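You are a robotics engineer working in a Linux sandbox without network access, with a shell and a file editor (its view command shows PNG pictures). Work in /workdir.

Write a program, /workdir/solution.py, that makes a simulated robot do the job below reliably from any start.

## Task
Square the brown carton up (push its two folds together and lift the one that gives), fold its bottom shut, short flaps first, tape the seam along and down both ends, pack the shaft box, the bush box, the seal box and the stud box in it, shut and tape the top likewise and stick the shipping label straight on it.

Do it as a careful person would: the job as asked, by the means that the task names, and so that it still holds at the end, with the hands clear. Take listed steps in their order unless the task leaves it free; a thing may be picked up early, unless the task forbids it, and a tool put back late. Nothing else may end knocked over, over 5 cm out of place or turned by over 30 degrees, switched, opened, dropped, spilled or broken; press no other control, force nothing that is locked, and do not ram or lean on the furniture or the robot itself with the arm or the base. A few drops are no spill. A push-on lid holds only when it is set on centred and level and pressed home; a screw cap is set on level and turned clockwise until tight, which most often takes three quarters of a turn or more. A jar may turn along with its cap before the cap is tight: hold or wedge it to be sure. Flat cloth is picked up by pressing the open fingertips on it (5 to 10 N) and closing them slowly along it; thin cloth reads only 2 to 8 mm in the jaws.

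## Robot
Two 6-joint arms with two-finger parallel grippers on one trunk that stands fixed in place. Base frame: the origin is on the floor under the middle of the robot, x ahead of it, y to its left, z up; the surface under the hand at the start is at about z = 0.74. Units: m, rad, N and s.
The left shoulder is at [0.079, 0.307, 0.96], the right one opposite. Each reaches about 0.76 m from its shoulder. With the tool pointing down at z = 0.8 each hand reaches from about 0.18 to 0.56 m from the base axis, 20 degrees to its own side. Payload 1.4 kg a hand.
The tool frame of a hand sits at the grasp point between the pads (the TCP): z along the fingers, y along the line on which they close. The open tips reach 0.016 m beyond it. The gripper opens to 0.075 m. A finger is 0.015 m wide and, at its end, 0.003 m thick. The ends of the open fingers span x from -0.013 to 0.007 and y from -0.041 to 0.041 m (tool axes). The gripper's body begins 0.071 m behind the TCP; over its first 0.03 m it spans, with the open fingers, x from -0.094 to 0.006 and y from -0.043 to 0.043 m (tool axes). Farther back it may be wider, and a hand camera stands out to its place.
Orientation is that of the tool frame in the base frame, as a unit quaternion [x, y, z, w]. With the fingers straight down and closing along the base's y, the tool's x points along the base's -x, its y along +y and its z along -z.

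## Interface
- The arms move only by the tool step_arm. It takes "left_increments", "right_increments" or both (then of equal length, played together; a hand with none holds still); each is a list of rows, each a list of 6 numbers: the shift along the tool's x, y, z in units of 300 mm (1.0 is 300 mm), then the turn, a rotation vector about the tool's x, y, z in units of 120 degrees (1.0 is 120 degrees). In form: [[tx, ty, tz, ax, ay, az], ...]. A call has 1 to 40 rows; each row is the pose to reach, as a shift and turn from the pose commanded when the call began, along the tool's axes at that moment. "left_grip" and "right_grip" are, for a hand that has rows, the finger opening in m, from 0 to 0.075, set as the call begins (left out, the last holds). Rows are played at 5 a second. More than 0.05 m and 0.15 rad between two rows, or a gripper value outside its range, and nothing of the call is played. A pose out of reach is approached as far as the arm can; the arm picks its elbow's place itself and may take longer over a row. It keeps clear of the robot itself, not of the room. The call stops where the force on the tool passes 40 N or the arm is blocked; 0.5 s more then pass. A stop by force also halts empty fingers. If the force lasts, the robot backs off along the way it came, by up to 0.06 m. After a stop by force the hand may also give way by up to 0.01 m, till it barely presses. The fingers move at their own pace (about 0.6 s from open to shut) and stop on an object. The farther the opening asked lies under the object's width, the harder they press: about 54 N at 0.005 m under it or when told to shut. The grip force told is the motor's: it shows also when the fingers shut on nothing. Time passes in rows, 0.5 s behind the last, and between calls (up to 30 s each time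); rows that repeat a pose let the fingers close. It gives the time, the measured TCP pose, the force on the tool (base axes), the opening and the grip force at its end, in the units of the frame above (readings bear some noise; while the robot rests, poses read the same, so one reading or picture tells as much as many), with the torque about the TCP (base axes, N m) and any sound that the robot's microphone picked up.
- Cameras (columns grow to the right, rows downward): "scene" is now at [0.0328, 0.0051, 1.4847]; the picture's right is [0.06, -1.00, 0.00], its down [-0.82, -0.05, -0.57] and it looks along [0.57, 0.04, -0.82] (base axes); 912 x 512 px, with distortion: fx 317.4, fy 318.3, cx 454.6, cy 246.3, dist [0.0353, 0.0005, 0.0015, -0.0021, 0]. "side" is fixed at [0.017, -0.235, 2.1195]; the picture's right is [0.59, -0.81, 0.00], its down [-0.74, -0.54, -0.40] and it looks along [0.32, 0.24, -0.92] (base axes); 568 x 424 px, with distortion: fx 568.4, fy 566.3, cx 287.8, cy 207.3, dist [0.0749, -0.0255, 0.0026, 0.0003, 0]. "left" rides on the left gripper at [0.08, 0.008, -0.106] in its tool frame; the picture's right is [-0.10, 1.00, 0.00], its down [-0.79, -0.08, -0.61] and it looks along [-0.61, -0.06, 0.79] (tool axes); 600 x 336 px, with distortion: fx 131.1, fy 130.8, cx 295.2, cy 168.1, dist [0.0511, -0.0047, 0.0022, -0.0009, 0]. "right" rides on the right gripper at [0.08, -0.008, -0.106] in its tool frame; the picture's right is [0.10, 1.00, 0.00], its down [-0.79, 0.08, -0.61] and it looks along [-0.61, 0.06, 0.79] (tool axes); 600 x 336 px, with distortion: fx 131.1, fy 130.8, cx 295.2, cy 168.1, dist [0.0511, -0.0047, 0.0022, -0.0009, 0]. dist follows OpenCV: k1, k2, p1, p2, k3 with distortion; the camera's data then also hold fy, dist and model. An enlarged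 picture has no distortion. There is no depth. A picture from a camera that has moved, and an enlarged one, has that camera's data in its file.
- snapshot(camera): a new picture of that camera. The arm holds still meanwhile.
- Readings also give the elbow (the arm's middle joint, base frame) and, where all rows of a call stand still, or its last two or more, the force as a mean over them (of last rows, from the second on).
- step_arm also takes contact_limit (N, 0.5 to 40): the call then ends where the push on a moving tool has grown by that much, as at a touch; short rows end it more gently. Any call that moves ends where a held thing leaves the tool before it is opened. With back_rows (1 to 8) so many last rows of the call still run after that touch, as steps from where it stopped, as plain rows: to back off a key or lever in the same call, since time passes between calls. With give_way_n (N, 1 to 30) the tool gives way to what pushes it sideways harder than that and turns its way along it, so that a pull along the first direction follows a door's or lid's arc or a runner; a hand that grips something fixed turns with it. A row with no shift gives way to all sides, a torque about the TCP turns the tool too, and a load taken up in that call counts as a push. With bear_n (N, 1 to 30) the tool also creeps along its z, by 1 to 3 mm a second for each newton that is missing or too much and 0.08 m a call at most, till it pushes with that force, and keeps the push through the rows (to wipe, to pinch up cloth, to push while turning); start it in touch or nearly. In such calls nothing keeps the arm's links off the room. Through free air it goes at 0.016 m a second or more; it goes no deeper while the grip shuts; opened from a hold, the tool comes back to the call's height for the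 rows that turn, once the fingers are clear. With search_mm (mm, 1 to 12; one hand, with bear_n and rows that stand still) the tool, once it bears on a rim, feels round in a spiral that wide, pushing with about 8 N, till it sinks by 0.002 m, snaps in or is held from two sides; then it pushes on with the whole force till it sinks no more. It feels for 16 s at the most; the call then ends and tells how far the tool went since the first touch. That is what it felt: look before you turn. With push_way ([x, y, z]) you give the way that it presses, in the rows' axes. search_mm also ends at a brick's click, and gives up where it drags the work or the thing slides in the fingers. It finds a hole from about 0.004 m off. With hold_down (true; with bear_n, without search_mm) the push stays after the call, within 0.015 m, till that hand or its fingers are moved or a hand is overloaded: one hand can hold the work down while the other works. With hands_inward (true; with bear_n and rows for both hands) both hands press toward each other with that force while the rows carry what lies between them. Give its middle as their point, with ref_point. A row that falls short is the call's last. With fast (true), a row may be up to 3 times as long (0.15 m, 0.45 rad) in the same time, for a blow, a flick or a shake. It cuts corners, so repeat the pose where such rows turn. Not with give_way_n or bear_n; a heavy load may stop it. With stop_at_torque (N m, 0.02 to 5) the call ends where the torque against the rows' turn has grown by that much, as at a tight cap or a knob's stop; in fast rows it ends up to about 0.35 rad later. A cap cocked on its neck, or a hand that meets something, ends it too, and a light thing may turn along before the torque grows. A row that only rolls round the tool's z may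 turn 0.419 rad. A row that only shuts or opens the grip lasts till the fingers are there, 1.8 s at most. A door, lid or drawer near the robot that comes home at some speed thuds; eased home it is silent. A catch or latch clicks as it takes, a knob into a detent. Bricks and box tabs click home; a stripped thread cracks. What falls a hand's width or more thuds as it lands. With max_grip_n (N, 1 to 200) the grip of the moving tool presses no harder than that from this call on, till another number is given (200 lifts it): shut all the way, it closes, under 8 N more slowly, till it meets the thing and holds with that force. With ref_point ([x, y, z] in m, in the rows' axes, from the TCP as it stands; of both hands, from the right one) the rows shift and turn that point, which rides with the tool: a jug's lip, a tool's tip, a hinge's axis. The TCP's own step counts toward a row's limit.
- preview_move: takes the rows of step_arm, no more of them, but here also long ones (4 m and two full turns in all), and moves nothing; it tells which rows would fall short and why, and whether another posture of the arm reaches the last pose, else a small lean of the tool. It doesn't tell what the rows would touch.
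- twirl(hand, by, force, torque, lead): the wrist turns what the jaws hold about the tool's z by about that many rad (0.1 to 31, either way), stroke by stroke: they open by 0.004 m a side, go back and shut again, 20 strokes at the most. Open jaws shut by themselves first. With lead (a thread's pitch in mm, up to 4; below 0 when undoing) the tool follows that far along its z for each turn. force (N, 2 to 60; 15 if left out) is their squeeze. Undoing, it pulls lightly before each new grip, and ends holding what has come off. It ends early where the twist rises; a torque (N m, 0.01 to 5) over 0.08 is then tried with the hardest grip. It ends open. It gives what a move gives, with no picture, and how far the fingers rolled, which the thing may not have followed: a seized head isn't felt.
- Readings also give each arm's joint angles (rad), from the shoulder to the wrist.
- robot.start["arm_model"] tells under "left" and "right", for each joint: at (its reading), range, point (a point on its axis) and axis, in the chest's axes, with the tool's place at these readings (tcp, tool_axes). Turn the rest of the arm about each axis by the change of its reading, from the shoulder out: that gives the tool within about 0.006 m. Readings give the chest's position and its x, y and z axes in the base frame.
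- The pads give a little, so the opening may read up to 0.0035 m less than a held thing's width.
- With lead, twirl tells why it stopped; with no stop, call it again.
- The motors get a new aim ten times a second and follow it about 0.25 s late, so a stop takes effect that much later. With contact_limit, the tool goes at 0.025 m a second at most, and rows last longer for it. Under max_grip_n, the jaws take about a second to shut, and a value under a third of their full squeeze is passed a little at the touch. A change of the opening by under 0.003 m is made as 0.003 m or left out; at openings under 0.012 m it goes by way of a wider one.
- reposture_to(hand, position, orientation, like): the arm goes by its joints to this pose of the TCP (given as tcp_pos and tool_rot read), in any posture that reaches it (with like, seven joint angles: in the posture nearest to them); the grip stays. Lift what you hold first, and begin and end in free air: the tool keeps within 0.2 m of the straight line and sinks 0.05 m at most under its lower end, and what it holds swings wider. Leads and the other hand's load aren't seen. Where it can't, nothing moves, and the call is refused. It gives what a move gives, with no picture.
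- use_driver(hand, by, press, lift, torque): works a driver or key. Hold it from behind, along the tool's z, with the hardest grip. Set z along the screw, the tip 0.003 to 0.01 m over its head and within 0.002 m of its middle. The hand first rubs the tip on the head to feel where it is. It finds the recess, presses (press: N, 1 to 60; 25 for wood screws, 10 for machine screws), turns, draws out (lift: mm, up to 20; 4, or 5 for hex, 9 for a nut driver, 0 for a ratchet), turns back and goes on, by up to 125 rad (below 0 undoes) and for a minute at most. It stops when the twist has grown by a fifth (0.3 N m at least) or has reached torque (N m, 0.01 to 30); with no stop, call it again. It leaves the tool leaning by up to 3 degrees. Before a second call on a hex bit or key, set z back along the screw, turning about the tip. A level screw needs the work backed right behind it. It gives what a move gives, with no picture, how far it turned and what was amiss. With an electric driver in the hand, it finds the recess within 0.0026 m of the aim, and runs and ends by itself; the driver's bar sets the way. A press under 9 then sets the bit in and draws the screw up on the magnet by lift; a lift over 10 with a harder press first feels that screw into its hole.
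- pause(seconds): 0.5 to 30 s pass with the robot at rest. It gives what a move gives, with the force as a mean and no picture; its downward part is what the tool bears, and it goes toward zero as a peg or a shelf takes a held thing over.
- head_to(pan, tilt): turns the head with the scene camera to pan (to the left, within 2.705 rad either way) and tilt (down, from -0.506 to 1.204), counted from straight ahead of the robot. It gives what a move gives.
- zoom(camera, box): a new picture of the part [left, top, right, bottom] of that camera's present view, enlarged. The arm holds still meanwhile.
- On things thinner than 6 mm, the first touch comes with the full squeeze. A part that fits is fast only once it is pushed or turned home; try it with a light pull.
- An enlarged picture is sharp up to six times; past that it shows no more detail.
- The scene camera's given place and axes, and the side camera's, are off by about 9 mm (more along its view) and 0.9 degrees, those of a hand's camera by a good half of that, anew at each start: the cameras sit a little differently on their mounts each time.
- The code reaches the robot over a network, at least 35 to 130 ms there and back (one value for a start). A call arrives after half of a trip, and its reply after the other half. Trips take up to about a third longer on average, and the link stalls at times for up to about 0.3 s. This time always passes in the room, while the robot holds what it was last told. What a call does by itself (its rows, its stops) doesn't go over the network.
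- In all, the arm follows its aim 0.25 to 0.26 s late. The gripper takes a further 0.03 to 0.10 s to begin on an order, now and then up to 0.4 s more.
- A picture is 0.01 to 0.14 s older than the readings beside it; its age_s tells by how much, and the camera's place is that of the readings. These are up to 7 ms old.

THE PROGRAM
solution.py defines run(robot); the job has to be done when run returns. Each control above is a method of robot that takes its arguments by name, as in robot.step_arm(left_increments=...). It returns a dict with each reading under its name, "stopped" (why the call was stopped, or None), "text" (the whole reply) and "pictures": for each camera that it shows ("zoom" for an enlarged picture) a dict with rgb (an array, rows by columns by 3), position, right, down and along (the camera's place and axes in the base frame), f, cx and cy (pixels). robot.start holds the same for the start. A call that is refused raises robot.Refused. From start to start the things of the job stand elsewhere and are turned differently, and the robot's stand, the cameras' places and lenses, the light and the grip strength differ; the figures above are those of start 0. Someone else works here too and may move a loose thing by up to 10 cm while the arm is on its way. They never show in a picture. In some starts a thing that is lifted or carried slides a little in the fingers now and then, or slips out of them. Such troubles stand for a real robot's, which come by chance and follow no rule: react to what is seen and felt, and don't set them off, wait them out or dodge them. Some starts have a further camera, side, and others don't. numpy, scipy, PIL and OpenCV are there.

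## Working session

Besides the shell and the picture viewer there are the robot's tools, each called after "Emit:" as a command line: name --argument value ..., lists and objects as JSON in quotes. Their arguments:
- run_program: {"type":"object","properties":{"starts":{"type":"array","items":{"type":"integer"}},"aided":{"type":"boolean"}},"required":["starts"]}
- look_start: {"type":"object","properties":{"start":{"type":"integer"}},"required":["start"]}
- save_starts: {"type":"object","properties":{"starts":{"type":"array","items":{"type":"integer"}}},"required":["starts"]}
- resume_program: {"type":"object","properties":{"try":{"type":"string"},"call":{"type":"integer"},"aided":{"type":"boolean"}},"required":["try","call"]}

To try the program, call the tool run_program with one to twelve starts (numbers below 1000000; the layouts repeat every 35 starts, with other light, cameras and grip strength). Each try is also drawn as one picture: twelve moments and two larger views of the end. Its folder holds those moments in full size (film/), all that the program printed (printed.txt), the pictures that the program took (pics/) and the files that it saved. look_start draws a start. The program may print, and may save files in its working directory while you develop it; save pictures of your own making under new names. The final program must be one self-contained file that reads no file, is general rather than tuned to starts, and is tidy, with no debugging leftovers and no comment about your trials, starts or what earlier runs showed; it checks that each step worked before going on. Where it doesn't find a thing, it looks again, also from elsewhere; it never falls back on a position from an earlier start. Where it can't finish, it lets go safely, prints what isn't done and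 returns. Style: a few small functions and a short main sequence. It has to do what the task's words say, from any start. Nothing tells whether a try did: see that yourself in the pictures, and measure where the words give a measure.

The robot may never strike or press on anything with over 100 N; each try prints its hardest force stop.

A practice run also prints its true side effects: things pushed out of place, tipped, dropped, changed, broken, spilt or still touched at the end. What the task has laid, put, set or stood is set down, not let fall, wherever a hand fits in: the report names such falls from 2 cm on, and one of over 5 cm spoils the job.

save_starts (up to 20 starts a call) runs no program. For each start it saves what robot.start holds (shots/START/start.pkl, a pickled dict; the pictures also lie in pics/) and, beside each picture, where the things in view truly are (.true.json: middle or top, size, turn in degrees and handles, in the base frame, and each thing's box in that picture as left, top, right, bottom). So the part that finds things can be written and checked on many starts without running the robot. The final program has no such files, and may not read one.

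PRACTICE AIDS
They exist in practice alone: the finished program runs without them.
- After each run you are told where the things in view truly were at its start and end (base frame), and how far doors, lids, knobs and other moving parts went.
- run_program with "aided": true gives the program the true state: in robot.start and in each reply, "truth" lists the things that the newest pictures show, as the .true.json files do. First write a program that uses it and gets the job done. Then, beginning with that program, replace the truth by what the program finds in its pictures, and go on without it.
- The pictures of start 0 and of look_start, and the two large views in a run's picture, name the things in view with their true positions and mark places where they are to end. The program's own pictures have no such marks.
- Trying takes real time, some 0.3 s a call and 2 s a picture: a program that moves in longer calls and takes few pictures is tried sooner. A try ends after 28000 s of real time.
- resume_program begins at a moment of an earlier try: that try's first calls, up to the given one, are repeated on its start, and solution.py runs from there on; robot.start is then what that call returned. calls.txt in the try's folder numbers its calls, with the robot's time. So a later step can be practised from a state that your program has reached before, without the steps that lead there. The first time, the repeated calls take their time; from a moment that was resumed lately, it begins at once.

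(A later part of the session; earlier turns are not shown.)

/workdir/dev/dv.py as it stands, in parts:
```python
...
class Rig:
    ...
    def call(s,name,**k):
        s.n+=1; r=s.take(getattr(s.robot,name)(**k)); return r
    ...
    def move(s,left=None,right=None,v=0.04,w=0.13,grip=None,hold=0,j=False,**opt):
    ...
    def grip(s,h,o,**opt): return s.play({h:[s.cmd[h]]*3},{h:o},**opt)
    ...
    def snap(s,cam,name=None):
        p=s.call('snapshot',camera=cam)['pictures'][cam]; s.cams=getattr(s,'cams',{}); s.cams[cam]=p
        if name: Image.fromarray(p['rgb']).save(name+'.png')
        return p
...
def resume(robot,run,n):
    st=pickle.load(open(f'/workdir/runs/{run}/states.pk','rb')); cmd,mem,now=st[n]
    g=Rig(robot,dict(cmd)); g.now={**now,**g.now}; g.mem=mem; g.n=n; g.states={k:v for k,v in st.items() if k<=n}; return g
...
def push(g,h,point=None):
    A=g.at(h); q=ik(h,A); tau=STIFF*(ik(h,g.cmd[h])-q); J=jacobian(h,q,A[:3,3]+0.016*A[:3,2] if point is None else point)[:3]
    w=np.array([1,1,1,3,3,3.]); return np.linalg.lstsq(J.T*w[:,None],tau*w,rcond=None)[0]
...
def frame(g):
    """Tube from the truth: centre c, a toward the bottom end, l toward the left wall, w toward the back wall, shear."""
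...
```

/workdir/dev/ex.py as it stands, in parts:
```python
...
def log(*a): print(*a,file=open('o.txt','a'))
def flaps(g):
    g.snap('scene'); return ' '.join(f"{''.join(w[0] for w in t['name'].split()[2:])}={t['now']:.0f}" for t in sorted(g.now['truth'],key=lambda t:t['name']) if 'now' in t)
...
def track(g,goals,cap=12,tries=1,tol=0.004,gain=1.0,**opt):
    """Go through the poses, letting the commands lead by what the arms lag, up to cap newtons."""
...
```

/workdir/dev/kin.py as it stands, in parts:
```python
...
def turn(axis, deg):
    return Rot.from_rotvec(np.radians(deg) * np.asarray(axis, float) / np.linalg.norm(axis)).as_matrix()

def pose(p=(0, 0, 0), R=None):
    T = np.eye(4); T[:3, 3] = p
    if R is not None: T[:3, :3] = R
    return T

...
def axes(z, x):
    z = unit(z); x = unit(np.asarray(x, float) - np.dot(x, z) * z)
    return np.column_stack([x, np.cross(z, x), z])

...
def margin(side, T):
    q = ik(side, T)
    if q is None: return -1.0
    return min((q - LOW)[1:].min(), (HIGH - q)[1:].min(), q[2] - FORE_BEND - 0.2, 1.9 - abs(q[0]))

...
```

View /workdir/v/a.png

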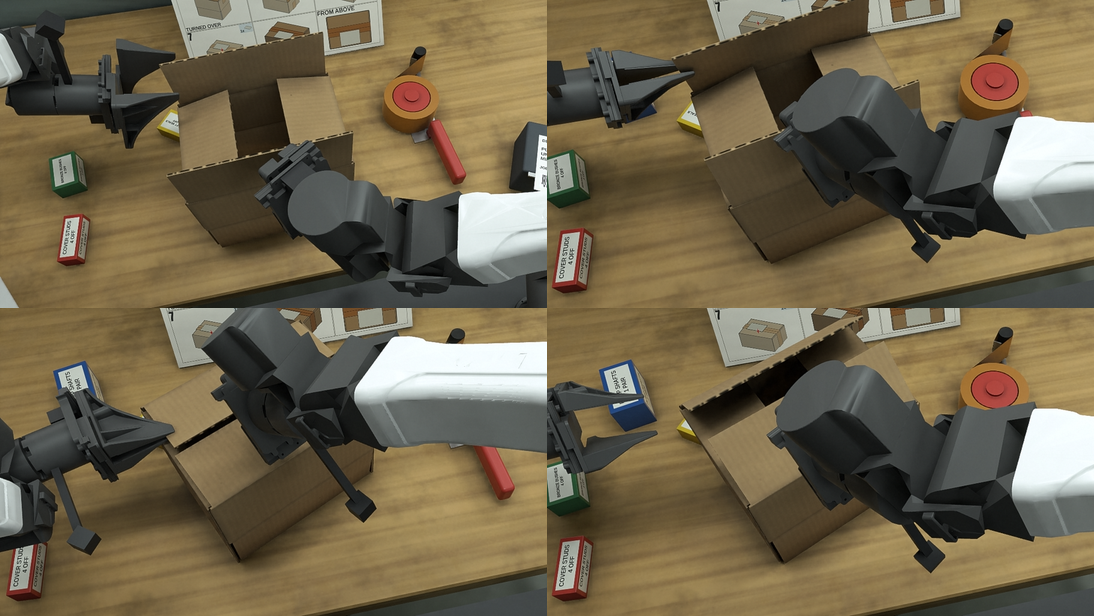

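```bash
cd /workdir
cat > solution.py <<'E'
import sys; sys.path.insert(0,'/workdir/dev')
from ex import *
def run(robot):
    g=resume(robot,'052_start31',181); g.snap('scene')
    f=frame(g); c=np.array([0.3995,0.0273,0.876]); C=np.r_[c[:2],c[2]+0.0505]; Rz=turn(Z,2)
    def L(th,back=0,gam=18):
        u=turn(Y,-th)@Z; z=-np.cos(np.radians(gam))*Y-np.sin(np.radians(gam))*u
        return pose(C+Rz@([0.087,0.113+back,0]+0.06*u),Rz@axes(z,u))
    g.mem['lead']['left']=np.zeros(6); now=85
    for goal,rest in ((-30,0),(85,50),(-30,0),(85,50)):
        track(g,dict(left=[L(t) for t in np.linspace(now,goal,12)[1:]]),cap=8); a=flaps(g); F=push(g,'left').round(1); g.call('pause',seconds=30)
        g.mem['lead']['left']=np.zeros(6); g.move(left=[L(t) for t in np.linspace(goal,rest,6)[1:]],v=0.02); g.grip('left',0.075); log(goal,a,F,'->',flaps(g),frame(g)['c']); g.grip('left',0); now=rest
    g.end()
E
python3 - <<'E'
import sys; sys.path.insert(0,'/workdir/dev')
from ex import *
C=np.array([0.3995,0.0273,0.9265]); Rz=turn(Z,2)
def L(th,back=0,gam=18):
        u=turn(Y,-th)@Z; z=-np.cos(np.radians(gam))*Y-np.sin(np.radians(gam))*u
        return pose(C+Rz@([0.087,0.113+back,0]+0.06*u),Rz@axes(z,u))
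print([round(margin('left',L(t)),2) for t in (-60,-45,-30,-15,0)])
E
```

```text
[-1.0, np.float64(-0.48), np.float64(-0.11), np.float64(0.24), np.float64(0.28)]
```

```bash
cd /workdir; ls; cat solution.py; wc -l dev/*.py
```

```text
dev
mont.py
pics
runs
shots
solution.py
start0
tools_ov.py
v
import sys; sys.path.insert(0,'/workdir/dev')
from ex import *
def run(robot):
    g=resume(robot,'052_start31',181); g.snap('scene')
    f=frame(g); c=np.array([0.3995,0.0273,0.876]); C=np.r_[c[:2],c[2]+0.0505]; Rz=turn(Z,2)
    def L(th,back=0,gam=18):
        u=turn(Y,-th)@Z; z=-np.cos(np.radians(gam))*Y-np.sin(np.radians(gam))*u
        return pose(C+Rz@([0.087,0.113+back,0]+0.06*u),Rz@axes(z,u))
    g.mem['lead']['left']=np.zeros(6); now=85
    for goal,rest in ((-30,0),(85,50),(-30,0),(85,50)):
        track(g,dict(left=[L(t) for t in np.linspace(now,goal,12)[1:]]),cap=8); a=flaps(g); F=push(g,'left').round(1); g.call('pause',seconds=30)
        g.mem['lead']['left']=np.zeros(6); g.move(left=[L(t) for t in np.linspace(goal,rest,6)[1:]],v=0.02); g.grip('left',0.075); log(goal,a,F,'->',flaps(g),frame(g)['c']); g.grip('left',0); now=rest
    g.end()
   21 dev/col.py
  146 dev/dv.py
   86 dev/ex.py
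   69 dev/kin.py
   31 dev/ov.py
   18 dev/tops.py
  371 total
```

```bash
cd /workdir; cat dev/kin.py dev/dv.py dev/ex.py
```

```text
import numpy as np
from scipy.spatial.transform import Rotation as Rot

X, Y, Z = np.eye(3)
LOW = np.array([-2.583, -1.536, 0.035, -1.536, -1.536, -2.059])
HIGH = np.array([3.019, 2.059, 3.054, 1.536, 1.536, 2.059])
UPPER, FORE, FORE_BEND, WRIST, HAND = 0.264, 0.2522, 0.2402, 0.0739, np.array([0.044, 0, 0.1664])

def turn(axis, deg):
    return Rot.from_rotvec(np.radians(deg) * np.asarray(axis, float) / np.linalg.norm(axis)).as_matrix()

def pose(p=(0, 0, 0), R=None):
    T = np.eye(4); T[:3, 3] = p
    if R is not None: T[:3, :3] = R
    return T

def unit(v):
    v = np.asarray(v, float); return v / np.linalg.norm(v)

def axes(z, x):
    z = unit(z); x = unit(np.asarray(x, float) - np.dot(x, z) * z)
    return np.column_stack([x, np.cross(z, x), z])

def ik(side, T):
    """yaw (ccw), shoulder, elbow, wrist pitch, wrist yaw, roll; None if too far."""
    R = T[:3, :3]
    p = T[:3, 3] - R @ HAND - [0.06, 0.3 if side == 'left' else -0.3, 0.96]
    yaw = np.arctan2(p[1], p[0])
    L = turn(Z, -np.degrees(yaw)) @ R
    z = L[:, 2]
    swing = np.arcsin(np.clip(z[1], -1, 1))
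    pitch = np.arctan2(z[0], z[2])
    if pitch < -0.5: pitch += 2 * np.pi
    r, h = np.hypot(p[0], p[1]) - 0.02 - WRIST * np.sin(pitch), p[2] - WRIST * np.cos(pitch)
    c = (r * r + h * h - UPPER ** 2 - FORE ** 2) / (2 * UPPER * FORE)
    if abs(c) > 1: return None
    bend = np.arccos(c)
    sh = np.arctan2(r, h) - np.arctan2(FORE * np.sin(bend), UPPER + FORE * c)
    el = bend + FORE_BEND
    x0 = np.array([np.cos(pitch), 0, -np.sin(pitch)])
    roll = np.arctan2(np.cross(x0, L[:, 0]) @ z, x0 @ L[:, 0])
    return np.array([yaw, sh, el, pitch - sh - el, swing, roll])

def margin(side, T):
    q = ik(side, T)
    if q is None: return -1.0
    return min((q - LOW)[1:].min(), (HIGH - q)[1:].min(), q[2] - FORE_BEND - 0.2, 1.9 - abs(q[0]))

def links(side, q):
    yaw, sh, el, wp, sw, roll = q
    Rz = turn(Z, np.degrees(yaw)); o = np.array([0.06, 0.3 if side == 'left' else -0.3, 0.96])
    d = lambda a: Rz @ np.array([np.sin(a), 0, np.cos(a)])
    s = o + 0.02 * Rz[:, 0]; e = s + UPPER * d(sh); w = e + FORE * d(sh + el - FORE_BEND); p5 = w + WRIST * d(sh + el + wp)
    R = Rz @ turn(Y, np.degrees(sh + el + wp)) @ turn(X, -np.degrees(sw)) @ turn(Z, np.degrees(roll))
    return s, e, w, p5, pose(p5 + R @ HAND, R)

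STIFF = np.array([80., 80, 80, 10, 10, 10])
def jacobian(side, q, point=None):
    T = links(side, q)[-1]; J = np.zeros((6, 6)); point = T[:3, 3] if point is None else point
    for i in range(6):
        D = links(side, q + 1e-5 * np.eye(6)[i])[-1] @ np.linalg.inv(T)
        J[:3, i] = (D[:3, :3] @ point + D[:3, 3] - point) / 1e-5
        J[3:, i] = Rot.from_matrix(D[:3, :3]).as_rotvec() / 1e-5
    return J

def loaded(side, T, force, point=None):
    """Command under which the hand stands at T while it pushes with force at point."""
    q = ik(side, T)
    return links(side, q + jacobian(side, q, point)[:3].T @ np.asarray(force, float) / STIFF)[-1]
import numpy as np, pickle, json, os
from PIL import Image
from kin import *
np.set_printoptions(precision=4,suppress=True,linewidth=200)
DOWN=axes(-Z,-X)
def between(A,B,s):
    dv=Rot.from_matrix(A[:3,:3].T@B[:3,:3]).as_rotvec()
    return pose(A[:3,3]+s*(B[:3,3]-A[:3,3]),A[:3,:3]@Rot.from_rotvec(s*dv).as_matrix())
def gap(A,B):
    return np.linalg.norm(A[:3,3]-B[:3,3]), Rot.from_matrix(A[:3,:3].T@B[:3,:3]).magnitude()
class Rig:
    def __init__(s,robot,cmd=None):
        s.robot=robot; s.now={}; s.take(robot.start); s.cmd=cmd or {h:s.at(h) for h in ('left','right')}; s.n=0; s.log=[]
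    def take(s,r):
        s.now.update(r); s.last=r; return r
    def at(s,h): return pose(s.now[h+'_tcp_pos'],Rot.from_quat(s.now[h+'_tool_rot']).as_matrix())
    def call(s,name,**k):
        s.n+=1; r=s.take(getattr(s.robot,name)(**k)); return r
    def play(s,paths,grip=None,**opt):
        n=max(len(p) for p in paths.values())
        for h,p in paths.items():
            m=[margin(h,T) for T in p]; i=int(np.argmin(m))
            if m[i]<0: print('  MARGIN',h,i,len(p),round(m[i],2),p[i][:3,3],ik(h,p[i]))
        for i in range(0,n,40):
            k=dict(opt)
            for h,p in paths.items():
                p=(list(p)+[p[-1]]*n)[i:min(n,i+40)]; inv=np.linalg.inv(s.cmd[h]); rows=[]
                for T in p:
                    D=inv@T; rows.append([float(v) for v in np.r_[D[:3,3]/0.3,Rot.from_matrix(D[:3,:3]).as_rotvec()/np.radians(120)]])
                k[h+'_increments']=rows
                if grip and h in grip and i==0: k[h+'_grip']=grip[h]
            r=s.call('step_arm',**k)
            short=[v for a,v in r.items() if 'out of reach' in a]
            for h,p in paths.items(): s.cmd[h]=p[min(len(p),i+40)-1]
            if not (r['stopped'] or short): s.log.append(({h:s.cmd[h] for h in s.cmd},{a:b for a,b in r.items() if a not in('text','pictures')})); pickle.dump(s.log,open('log.pk','wb'))
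            if r['stopped'] or short:
                print('  STOP',s.n,(r['stopped'] or '')[:90],[x[:90] for x in short])
                if short and not getattr(s,'lax',0): s.end(); raise SystemExit
                for h in paths: s.cmd[h]=s.at(h)
                return r
        return r
    def move(s,left=None,right=None,v=0.04,w=0.13,grip=None,hold=0,j=False,**opt):
        goals={h:(g if isinstance(g,list) else [g]) for h,g in (('left',left),('right',right)) if g is not None}
        paths={h:[] for h in goals}; cur={h:s.cmd[h] for h in goals}
        for k in range(max(len(g) for g in goals.values())):
            nxt={h:g[min(k,len(g)-1)] for h,g in goals.items()}
            n=max(1,int(np.ceil(max(max(gap(cur[h],nxt[h])[0]/v,gap(cur[h],nxt[h])[1]/w) for h in goals))))
            if j:
                n=int(n*1.4)+1
                for h in goals:
                    a,b=ik(h,cur[h]),ik(h,nxt[h]); paths[h]+=[links(h,a+(b-a)*(i+1)/n)[-1] for i in range(n)]
            else:
                for h in goals: paths[h]+=[between(cur[h],nxt[h],(i+1)/n) for i in range(n)]
            cur=nxt
        for h in goals: paths[h]+=[paths[h][-1]]*hold
        return s.play(paths,grip,**opt)
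    def grip(s,h,o,**opt): return s.play({h:[s.cmd[h]]*3},{h:o},**opt)
    def jump(s,h,T,**k):
        r=s.call('reposture_to',hand=h,position=[float(v) for v in T[:3,3]],orientation=[float(v) for v in Rot.from_matrix(T[:3,:3]).as_quat()],**k); s.cmd[h]=T; return r
    def settle(s,h,T,n=2):
        for _ in range(n):
            A=s.at(h); C=s.cmd[h]
            s.move(**{h:pose(C[:3,3]+T[:3,3]-A[:3,3],T[:3,:3]@A[:3,:3].T@C[:3,:3])})
    def show(s,h,tag=''):
        A=s.at(h);C=s.cmd[h]
        print(f"{tag} #{s.n} {h[0]} at {A[:3,3].round(3)} d_mm {((A-C)[:3,3]*1000).round(1)} d_deg {np.degrees(Rot.from_matrix(A[:3,:3]@C[:3,:3].T).as_rotvec()).round(1)} F {s.now[h+'_ft_force']} M {s.now[h+'_ft_torque']} o {s.now[h+'_opening']} g {s.now[h+'_gripper_force']}")
    def snap(s,cam,name=None):
        p=s.call('snapshot',camera=cam)['pictures'][cam]; s.cams=getattr(s,'cams',{}); s.cams[cam]=p
        if name: Image.fromarray(p['rgb']).save(name+'.png')
        return p
    def zoom(s,cam,c,rad,name=None):
        p=getattr(s,'cams',{}).get(cam)
        if p is None or cam in ('left','right'): p=s.snap(cam)
        d=np.asarray(c)-p['position']; z=d@p['along']; u=p['cx']+p['f']*(d@p['right'])/z; v=p['cy']+p['f']*(d@p['down'])/z; r=p['f']*rad/z
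        H,W=p['rgb'].shape[:2]; a=W/H
        box=[int(max(0,u-r*a)),int(max(0,v-r)),int(min(W,u+r*a)),int(min(H,v+r))]
        q=s.call('zoom',camera=cam,box=box)['pictures']['zoom']
        if name:
            Image.fromarray(q['rgb']).save(name+'.png'); pickle.dump({**{k:v for k,v in q.items() if k!='rgb'},'L':s.at('left'),'R':s.at('right'),'truth':s.now.get('truth')},open(name+'.pkl','wb'))
        return q
    def truth(s):
        s.tr=getattr(s,'tr',{})
        s.tr.update({t['name'].replace('brown carton ','').replace('brown ',''):t for t in s.now.get('truth',[])}); return s.tr
def state(g,tag=''):
    t=g.truth(); now={x['name'] for x in g.now.get('truth',[])}
    s=' '.join(f"{''.join(w[0] for w in k.split())}={v['now']:.0f}" for k,v in sorted(t.items()) if 'now' in v and v['name'] in now)
    c=t.get('carton',{}); print('   ',tag,s,'| root',c.get('centre'),c.get('yaw'),c.get('tilt'), '' if c.get('name') in now else '(old)')
def save(g,name): pickle.dump((g.cmd,getattr(g,'mem',{})),open(name+'.pk','wb')); print('SAVE',name,g.n)
def load(robot,path):
    cmd,mem=pickle.load(open('/workdir/runs/'+path+'.pk','rb')); g=Rig(robot,cmd); g.mem=mem; return g
def tip(p,R,d=0.016): return pose(np.asarray(p,float)-d*R[:,2],R)
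def sh(g,h):
    A=g.at(h);C=g.cmd[h]; f=lambda v,n=0:','.join(f'{x:.{n}f}' for x in v)
    return f"{h[0].upper()}({f(A[:3,3]*1000)}) d({f((A-C)[:3,3]*1000)}) r({f(np.degrees(Rot.from_matrix(A[:3,:3]@C[:3,:3].T).as_rotvec()))}) F({f(g.now[h+'_ft_force'])}) o{g.now[h+'_opening']*1000:.0f}"
def line(g,tag='',hands='lr'):
    t=g.truth(); now={x['name'] for x in g.now.get('truth',[])}
    s=' '.join(f"{''.join(w[0] for w in k.split())}{v['now']:g}" for k,v in sorted(t.items()) if 'now' in v and v['name'] in now and v['now']!=0)
    c=t.get('carton',{}); 
    print(tag,f'#{g.n}',*[sh(g,h) for h in ('left','right') if h[0] in hands],'|',s,*([c['centre'],c['yaw'],c['tilt']] if c.get('name') in now else []))
def resume(robot,run,n):
    st=pickle.load(open(f'/workdir/runs/{run}/states.pk','rb')); cmd,mem,now=st[n]
    g=Rig(robot,dict(cmd)); g.now={**now,**g.now}; g.mem=mem; g.n=n; g.states={k:v for k,v in st.items() if k<=n}; return g
_call=Rig.call
def _keep(s):
    s.states=getattr(s,'states',{}); s.states[s.n]=(dict(s.cmd),pickle.loads(pickle.dumps(getattr(s,'mem',{}))),{a:b for a,b in s.now.items() if a not in('text','pictures','truth')}); pickle.dump(s.states,open('states.pk','wb'))
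def _c(s,name,**k):
    _keep(s); return _call(s,name,**k)
Rig.call=_c; Rig.end=_keep

def up(T,d): return pose(T[:3,3]+np.array(d,float),T[:3,:3])
def push(g,h,point=None):
    A=g.at(h); q=ik(h,A); tau=STIFF*(ik(h,g.cmd[h])-q); J=jacobian(h,q,A[:3,3]+0.016*A[:3,2] if point is None else point)[:3]
    w=np.array([1,1,1,3,3,3.]); return np.linalg.lstsq(J.T*w[:,None],tau*w,rcond=None)[0]
def hand_points(o):
    P=[]
    for s in (1,-1):
        f=np.array([[0.007,0,0.016],[-0.008,0,0.016],[0.007,0.003,0.016],[-0.008,0.003,0.016],[0.004,0,-0.068],[-0.088,0,-0.068],[0.004,0.02,-0.068],[-0.088,0.02,-0.068]])
        f[:,1]=s*(f[:,1]+o/2); P+=list(f)
    for bx in (((-0.094,0.006),(-0.043,0.043),(-0.071,-0.095)),((-0.074,-0.014),(-0.03,0.03),(-0.095,-0.2)),((0.075,0.105),(-0.022,0.022),(-0.105,-0.137))):
        P+=[[a,b,c] for a in bx[0] for b in bx[1] for c in bx[2]]
    return np.array(P)
def lowest(T,o): return (hand_points(o)@T[2,:3]).min()+T[2,3]
def frame(g):
    """Tube from the truth: centre c, a toward the bottom end, l toward the left wall, w toward the back wall, shear."""
    t={x['name'].replace('brown carton ',''):x for x in g.now.get('truth',[])}; est=[]
    for k in ('left wall','right wall','back wall'):
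        if k not in t: continue
        x=t[k]; c=np.array(x['centre']); a=unit(x['axis']); d=c-x['pivot']; d=unit(d-(d@a)*a)
        if k=='back wall': s=180-x['now']; l=d; w=turn(a,s-180)@l; c=c-0.087*w
        else: s=x['now']; w=d if k=='right wall' else -d; l=turn(a,180-s)@w; c=c+0.122*l*(1 if k=='right wall' else -1)
        est.append(np.r_[c,a,l,w,s])
    if not est: return None
    e=np.mean(est,0); return dict(c=e[:3],a=unit(e[3:6]),l=unit(e[6:9]),w=unit(e[9:12]),s=e[12])
def carry(g,P,motions,**opt):
    """Both hands ride the world motions (4x4) about the point P."""
    k={}
    for h in ('left','right'):
        C=g.cmd[h]; inv=np.linalg.inv(C); p=inv@np.r_[P,1]; rows=[]
        for M in motions:
            D=inv@M@C; rows.append([float(v) for v in np.r_[(D@p-p)[:3]/0.3,Rot.from_matrix(D[:3,:3]).as_rotvec()/np.radians(120)]])
        k[h+'_increments']=rows
    r=g.call('step_arm',ref_point=[float(v) for v in p[:3]],**k,**opt)
    for h in ('left','right'): g.cmd[h]=motions[-1]@g.cmd[h]
    print('   ',r['stopped'],r['text'][-300:].replace('\n',' | '))
    return r
def about(P,R,d=(0,0,0)): return pose(np.asarray(P)+d-R@P,R)
from dv import *
def square(g,c,hold=30):
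    g.move(left=tip(c+[0,0.135,0.12],DOWN),right=tip(c+[0,-0.305,0.12],DOWN),grip={'left':0,'right':0}); g.snap('scene')
    RL=turn(X,-45)@DOWN; RR=turn(X,45)@DOWN
    for zr in (0.004,0.001,0.007,-0.002,0.01):
        c=np.array(g.truth()['left wall']['centre']); c[2]=0.74; c[1]-=0.035
        L=c+[0,0.137,0]; Rr=c+[0,-0.307,zr]
        g.move(left=[tip(L+0.03*Z,RL),tip(L,RL)],right=[tip(Rr+0.03*Z,RR),tip(Rr,RR)],v=0.01)
        L=L-0.016*Y; Rr=Rr+0.016*Y
        g.move(left=tip(L,RL),right=tip(Rr,RR),v=0.005); f=22; out=[]
        for z in (0,0.01,0.025):
            g.move(left=loaded('left',tip(L,RL),-f*Y-2*Z,L),right=loaded('right',tip(Rr+z*Z,RR),f*Y+f*z/0.41*-Z+(z>0)*Z,Rr+z*Z),v=0.01,w=0.05,hold=3)
            out.append((frame(g)['s'].round(1),))
            if out[-1][0]>6: break
        print('square',zr,out)
        if out[-1][0]>6: break
        g.move(left=[tip(L,RL),tip(L+0.015*Y,RL),tip(L+0.015*Y+0.03*Z,RL)],right=[tip(Rr,RR),tip(Rr-0.015*Y,RR),tip(Rr-0.015*Y+0.03*Z,RR)],v=0.01,w=0.05)
    else: raise SystemExit
    f=frame(g); c=f['c']-0.087*f['w']; c[2]=0.74; hinge=c-0.12*Y+0.004*Z; L=c+0.12*Y
    at=lambda a,r: hinge+r*np.array([0,-np.cos(np.radians(a)),np.sin(np.radians(a))])
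    ls,rs=[],[]
    for a,f in ((16,14),(22,10),(30,7),(45,4),(60,3),(75,2),(90,2)):
        p=at(a,0.166); ls.append(loaded('left',tip(L,RL),-f*Y-3*Z,L)); rs.append(loaded('right',tip(p,RR),f*Y+1*Z,p))
    g.move(left=ls,right=rs,v=0.008,w=0.04); RL=turn(X,-62)@DOWN; ls,rs=[],[]
    for a in (95,105,115,125,133):
        p=at(a,0.17); ls.append(loaded('left',tip(L,RL),-4*Y-2*Z,L)); rs.append(loaded('right',tip(p,RR),unit(L-p)*4,p))
    g.move(left=ls,right=rs,v=0.006,w=0.06); g.call('pause',seconds=hold); a=g.truth()['left wall']['now']
    g.move(right=g.cmd['right']@pose([0,0,-0.1]),v=0.02)
    g.move(left=[up(g.at('left'),[0,0.015,0.01]),pose([c[0],c[1]+0.175,0.86],turn(Y,-15)@RL)],right=[up(g.cmd['right'],[0,0,0.03]),up(g.cmd['right'],[0,-0.16,0.03])],v=0.02); g.snap('scene')
    print('over',a,'rest',g.truth()['left wall']['now'],'#',g.n)
def rel(g):
    f=frame(g); out=''
    for h,sg in (('left',1),('right',-1)):
        p=(g.at(h)@[0,0,0.016,1])[:3]-f['c']-sg*0.122*f['l']; out+=f" {h[0]}({p@f['a']*1000:.0f},{p@f['w']*1000:.0f})"
    return out+f" t{np.degrees(np.arctan2(f['a'][2],-f['a'][0])):.0f} s{f['s']:.0f}"
def top(p,yaw):
    """Tool down, closing across the direction yaw."""
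    return pose(p,turn(Z,yaw)@DOWN)
def shift(g,h,p,yaw,q,yaw2,force=12):
    p=np.array(p,float); q=np.array(q,float)
    g.move(**{h:[top([p[0],p[1],0.90],yaw),top(p+0.05*Z,yaw)]},grip={h:0.075},j=True); g.move(**{h:top(p,yaw)},v=0.02)
    g.play({h:[g.cmd[h]]*6},{h:0},max_grip_n=force)
    g.move(**{h:[top(p+0.07*Z,yaw),top(q+0.07*Z,yaw2),top(q+0.003*Z,yaw2)]},v=0.025); print('held',g.now[h+'_opening'])
    g.grip(h,0.075,max_grip_n=200); g.move(**{h:top([q[0],q[1],0.90],yaw2)})
def both(c,p,s=65,out=0,F=0,half=0.12):
    R=turn(Y,p)@axes([0,-np.sin(np.radians(s)),-np.cos(np.radians(s))],Z)
    R2=turn(Y,p)@axes([0,np.sin(np.radians(s)),-np.cos(np.radians(s))],Z)
    P=np.array(c)+(half+out)*Y; Q=np.array(c)-(half+out)*Y
    return dict(left=loaded('left',tip(P-0.005*R[:,0],R),-F*Y,P),right=loaded('right',tip(Q-0.005*R2[:,0],R2),F*Y,Q))
def log(*a): print(*a,file=open('o.txt','a'))
def flaps(g):
    g.snap('scene'); return ' '.join(f"{''.join(w[0] for w in t['name'].split()[2:])}={t['now']:.0f}" for t in sorted(g.now['truth'],key=lambda t:t['name']) if 'now' in t)
def side(h,s,p=0):
    """Leaning out by s, camera outward."""
    k=1 if h=='left' else -1; s=np.radians(s)
    return turn(Y,p)@axes([0,-k*np.sin(s),-np.cos(s)],[0,k*np.cos(s),-np.sin(s)])
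ROLLER=np.array([0.141,-0.050,0])
GRIP=pose([-0.05,-0.0168,-0.004],axes(-Z,X))       # reversed grip, in the gun's frame
def gun_at(roller,beta,d=Y):
    """Gun with its roller's middle at roller, travelling along d; beta: its axis from straight down toward d."""
    b=np.radians(beta); x=np.sin(b)*d-np.cos(b)*Z; y=-np.cos(b)*d-np.sin(b)*Z; R=np.column_stack([x,y,np.cross(x,y)])
    return pose(np.asarray(roller)-R@ROLLER,R)
def gun_cmd(h,roller,beta,force=(0,0,0),d=Y,G=None,weight=4.5):
    W=gun_at(roller,beta,d); T=W@(GRIP if G is None else G); q=ik(h,T)
    tau=jacobian(h,q,np.asarray(roller,float))[:3].T@np.asarray(force,float)+jacobian(h,q,(W@[0.03,0,0,1])[:3])[:3].T@(weight*Z)
    return links(h,q+tau/STIFF)[-1]
def track(g,goals,cap=12,tries=1,tol=0.004,gain=1.0,**opt):
    """Go through the poses, letting the commands lead by what the arms lag, up to cap newtons."""
    lead=g.mem.setdefault('lead',{})
    for k in range(len(next(iter(goals.values())))):
        for n in range(tries):
            q={h:ik(h,p[k]) for h,p in goals.items()}
            r=g.move(**{h:links(h,q[h]+lead.get(h,0))[-1] for h in q},v=0.02,**opt)
            worst=0
            for h in q:
                e=q[h]-ik(h,g.at(h)); worst=max(worst,gap(g.at(h),goals[h][k])[0]); d=lead.get(h,0)+gain*e
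                J=jacobian(h,q[h])[:3]; f=np.linalg.norm(np.linalg.lstsq(J.T*np.array([1,1,1,3,3,3.])[:,None],STIFF*d*np.array([1,1,1,3,3,3.]),rcond=None)[0])
                lead[h]=d*min(1,cap/max(f,1e-6))
            if worst<tol: break
    return worst
def roller(g,h='right'): return (g.at(h)@np.linalg.inv(GRIP)@np.r_[ROLLER,1])[:3]
def roll(g,p,b,n,F,d=Y,h='right',**opt):
    """Roller to p, keeping its measured place along n and pushing that way with F."""
    p=np.array(p,float); n=unit(n)
    if F: p=p+n*((roller(g,h)-p)@n)
    return g.move(**{h:gun_cmd(h,p,b,F*n,d)},v=0.008,w=0.06,**opt)
```

```bash
cd /workdir; sed -i 's/(-30,0),(85,50),(-30,0),(85,50)/(-20,0),(85,50),(-20,0),(85,50)/' solution.py; cat runs/052_start31/solution.py; cat runs/053_start31/solution.py; cat runs/054_start31/solution.py; cat dev/col.py dev/tops.py
```

```text
import sys; sys.path.insert(0,'/workdir/dev')
from ex import *
def run(robot):
    g=resume(robot,'042_start31',146); g.snap('scene')
    g.mem={}; f=frame(g); c=f['c']; C=np.r_[c[:2],c[2]+0.0505]; Rz=turn(Z,2)
    def L(th,back=0,gam=18):
        u=turn(Y,-th)@Z; z=-np.cos(np.radians(gam))*Y-np.sin(np.radians(gam))*u
        return pose(C+Rz@([0.087,0.113+back,0]+0.06*u),Rz@axes(z,u))
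    def R(th,out=0.003):
        u=turn(Y,th)@Z; n=turn(Y,th)@-X
        return tip(C+Rz@([-0.087,0.0,0]+0.072*u+out*n),turn(Z,30)@turn(Y,np.interp(th,[0,90],[15,45])-90)@DOWN)
    g.move(left=[up(g.cmd['left'],[0,0.05,0.0])],right=up(g.cmd['right'],[0,-0.05,0]))
    g.move(left=L(0,0.07),right=up(R(0,0.04),[0,-0.15,0]),j=True,grip={'left':0.075}); g.move(left=L(0),right=R(0,0.03)); g.zoom('scene',c,0.25,'a0'); g.grip('left',0); log(flaps(g),g.now['left_opening'])
    for a0,a1 in ((0,10),(10,30),(30,60),(60,80),(80,88)):
        ts=np.linspace(a0,a1,4)[1:]; w=track(g,dict(left=[L(t) for t in ts],right=[R(t) for t in ts]),tries=2); log(round(w,4)); s=flaps(g); f=frame(g)
        log(a1,g.n,s,push(g,'left').round(1),push(g,'right').round(1),f['c'],np.degrees(np.arctan2(-f['l'][0],f['l'][1])).round(1))
        if a1 in(30,88): g.zoom('scene',c,0.2,'a%d'%a1)
    g.call('pause',seconds=30); log(flaps(g))
    ts=np.linspace(88,50,5); g.move(left=[L(t) for t in ts],right=[R(t) for t in ts],v=0.02); g.grip('left',0.04)
    g.move(left=L(50,0.07),right=[R(40),R(40,0.05)]); log(g.n,flaps(g)); g.zoom('scene',c,0.2,'b')
    g.end()
import sys; sys.path.insert(0,'/workdir/dev')
from ex import *
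def gun(g):
    g.snap('scene'); return [{k:v for k,v in t.items() if k not in('box','size')} for t in g.now['truth'] if 'tape' in t['name']]
def run(robot):
    g=resume(robot,'052_start31',187); g.mem={}; C=np.array([0.401,0.026,0.930])
    g.move(left=up(g.cmd['left'],[0,0.03,0.0]),right=up(g.cmd['right'],[-0.02,-0.2,0.0]))
    g.move(left=tip(C+[0,0.15,0.075],side('left',62)),right=top([0.35,-0.28,0.95],0),j=True,grip={'left':0.055}); g.snap('scene')
    t=g.truth()['red tape gun']
    h=np.array([*t['centre'][:2],0.765])+turn(Z,t['yaw'])@[-0.05,-0.0168,0]; q=np.array([0.46,-0.26,0.765])
    shift(g,'right',h,t['yaw'],q,-90,200)
    g.move(right=[top(q+0.12*Z,0),top(q+0.12*Z,90),top(q+0.05*Z,90)]); g.move(right=top(q,90),v=0.02); g.grip('right',0)
    g.move(right=top(q+0.2*Z,90),v=0.02)
    p=np.array([0.404,-0.097-0.0145,0.875]); 
    g.move(right=gun_cmd('right',p-0.04*Y,0),j=True)
    P=C+[0,0.07,0]; RL=turn(Z,3)@side('left',65)
    g.move(left=[tip(P+0.075*Z,RL),tip(P+0.05*Z,RL)])
    track(g,dict(left=[tip(P+z*Z,RL) for z in (0.04,0.03,0.02,0.01,0.004,-0.004)]),cap=15,tries=2); log(flaps(g),push(g,'left'))
    log('SAVE',g.n,gun(g),(g.at('right')@np.linalg.inv(GRIP))[:3]); g.zoom('scene',C,0.25,'a'); g.zoom('side',C,0.25,'b'); g.snap('right','c'); g.snap('left','d')
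    g.end()
import sys; sys.path.insert(0,'/workdir/dev')
from ex import *
def gun(g):
    g.snap('scene'); return [{k:v for k,v in t.items() if k not in('box','size','foot_top_z')} for t in g.now['truth'] if 'tape' in t['name']]
def run(robot):
    g=resume(robot,'053_start31',215); C=np.array([0.401,0.026,0.930]); off=np.array([0.005,-0.004,-0.014]); Rz=turn(Z,3); d=Rz@Y
    for i,(y,z,b,Fy,Fz) in enumerate(((-0.145,-0.055,0,0,0),(-0.137,-0.055,0,3,0),(-0.137,-0.055,0,5,0),(-0.137,-0.03,0,5,1),(-0.137,-0.005,0,5,1),(-0.131,0.009,0,4,-3),(-0.12,0.0125,-5,2,-5),(-0.08,0.0125,-10,2,-6),(-0.04,0.0125,-15,2,-6))):
        p=C+y*d+z*Z; r=g.move(right=gun_cmd('right',p-off,b,Fy*d+Fz*Z,d),v=0.008)
        W=g.at('right')@np.linalg.inv(GRIP); ro=(W@np.r_[ROLLER,1])[:3]+off
        log(i,g.n,((ro-p)*1000).round(),(push(g,'right',p)-4.5*Z).round(1),[v for k,v in r.items() if 'sound' in k],gun(g),frame(g)['c'])
        if i in(2,4,6,8): g.zoom('scene',C-0.1*Y,0.12,'a%d'%i)
    g.zoom('side',C-0.08*Y,0.12,'b'); log(r['text'][-500:])
    g.end()
from ex import *
def seg(a,b,r,step=0.02):
    n=max(2,int(np.linalg.norm(np.asarray(b)-a)/step)+1); return [np.r_[p,r] for p in np.linspace(a,b,n)]
def hand_balls(o=0.03):
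    B=[]
    for s in (1,-1):
        y=s*(o/2+0.003)
        B+=seg([0,y,0.012],[0,s*(o/2+0.01),-0.06],0.007,0.012)+seg([-0.004,y,0.012],[-0.082,s*(o/2+0.01),-0.066],0.007,0.012)
    for x in (-0.01,-0.044,-0.078): B+=seg([x,-0.028,-0.085],[x,0.028,-0.085],0.018)
    B+=seg([-0.044,0,-0.11],[-0.044,0,-0.17],0.033)+seg([0,0,-0.11],[0.08,0,-0.12],0.007,0.012)+[np.array([0.09,0,-0.122,0.018])]
    return np.array(B)
HB=hand_balls()
GB=np.array(seg([-0.14,-0.0168,0],[-0.03,-0.0168,0],0.02)+[np.r_[0.04+0.033*np.cos(a),0.0075+0.033*np.sin(a),z,0.024] for a in np.arange(0,6.28,0.6) for z in(-0.008,0.008)]+seg([0.141,-0.05,-0.018],[0.141,-0.05,0.018],0.0125,0.01)+seg([0.08,-0.03,-0.02],[0.13,-0.04,-0.02],0.012))
def put(T,B): return np.c_[B[:,:3]@T[:3,:3].T+T[:3,3],B[:,3]]
def arm_balls(h,T,o=None):
    q=ik(h,T); s,e,w,p5,_=links(h,q)
    return np.vstack([seg(s,e,0.045,0.03),seg(e,w,0.045,0.03),seg(w,p5,0.042,0.03),put(T,HB if o is None else hand_balls(o))])
def clear(A,B): return (np.linalg.norm(A[:,None,:3]-B[None,:,:3],axis=2)-A[:,None,3]-B[None,:,3]).min()
def box_clear(A,T,half):
    p=np.abs((A[:,:3]-T[:3,3])@T[:3,:3])-half; return (np.linalg.norm(np.maximum(p,0),axis=1)+np.minimum(p.max(1),0)-A[:,3]).min()
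def aim(az,lean,roll=0): return turn(Z,az)@turn(Y,-lean)@DOWN@turn(Z,roll)
import sys,pickle,cv2,numpy as np
def project(c,P):
    d=np.asarray(P,float)-c['position']; z=d@np.array(c['along']); x=(d@np.array(c['right']))/z; y=(d@np.array(c['down']))/z
    if 'dist' in c:
        k1,k2,p1,p2,k3=c['dist']; r=x*x+y*y; s=1+r*(k1+r*(k2+r*k3))
        x,y=x*s+2*p1*x*y+p2*(r+2*x*x),y*s+p1*(r+2*y*y)+2*p2*x*y
    return np.stack([c['cx']+c['f']*x,c['cy']+c.get('fy',c['f'])*y],-1)
def topview(c,res=0.004,x=(0.1,0.95),y=(-0.75,0.75),z=0.74):
    xs=np.arange(x[1],x[0],-res); ys=np.arange(y[1],y[0],-res); P=np.stack([*np.meshgrid(xs,ys,indexing='ij'),np.full((len(xs),len(ys)),z)],-1)
    uv=project(c,P).astype(np.float32); return cv2.remap(c['rgb'],uv[...,0],uv[...,1],cv2.INTER_LINEAR)
if __name__=='__main__':
    ims=[]
    for s in range(35):
        c=pickle.load(open(f'/workdir/shots/{s}/start.pkl','rb'))['pictures']['scene']; im=topview(c).copy()
        for x in (0.3,0.5,0.7): cv2.line(im,(0,int((0.95-x)/0.004)),(375,int((0.95-x)/0.004)),(0,255,255),1)
        for y in (-0.25,0,0.25): cv2.line(im,(int((0.75-y)/0.004),0),(int((0.75-y)/0.004),213),(0,255,255),1)
        cv2.putText(im,str(s),(3,20),0,0.7,(255,255,0),2); ims.append(im)
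    cv2.imwrite('/workdir/v/a.png',np.vstack([np.hstack(ims[i:i+5]) for i in range(0,35,5)])[...,::-1])
```

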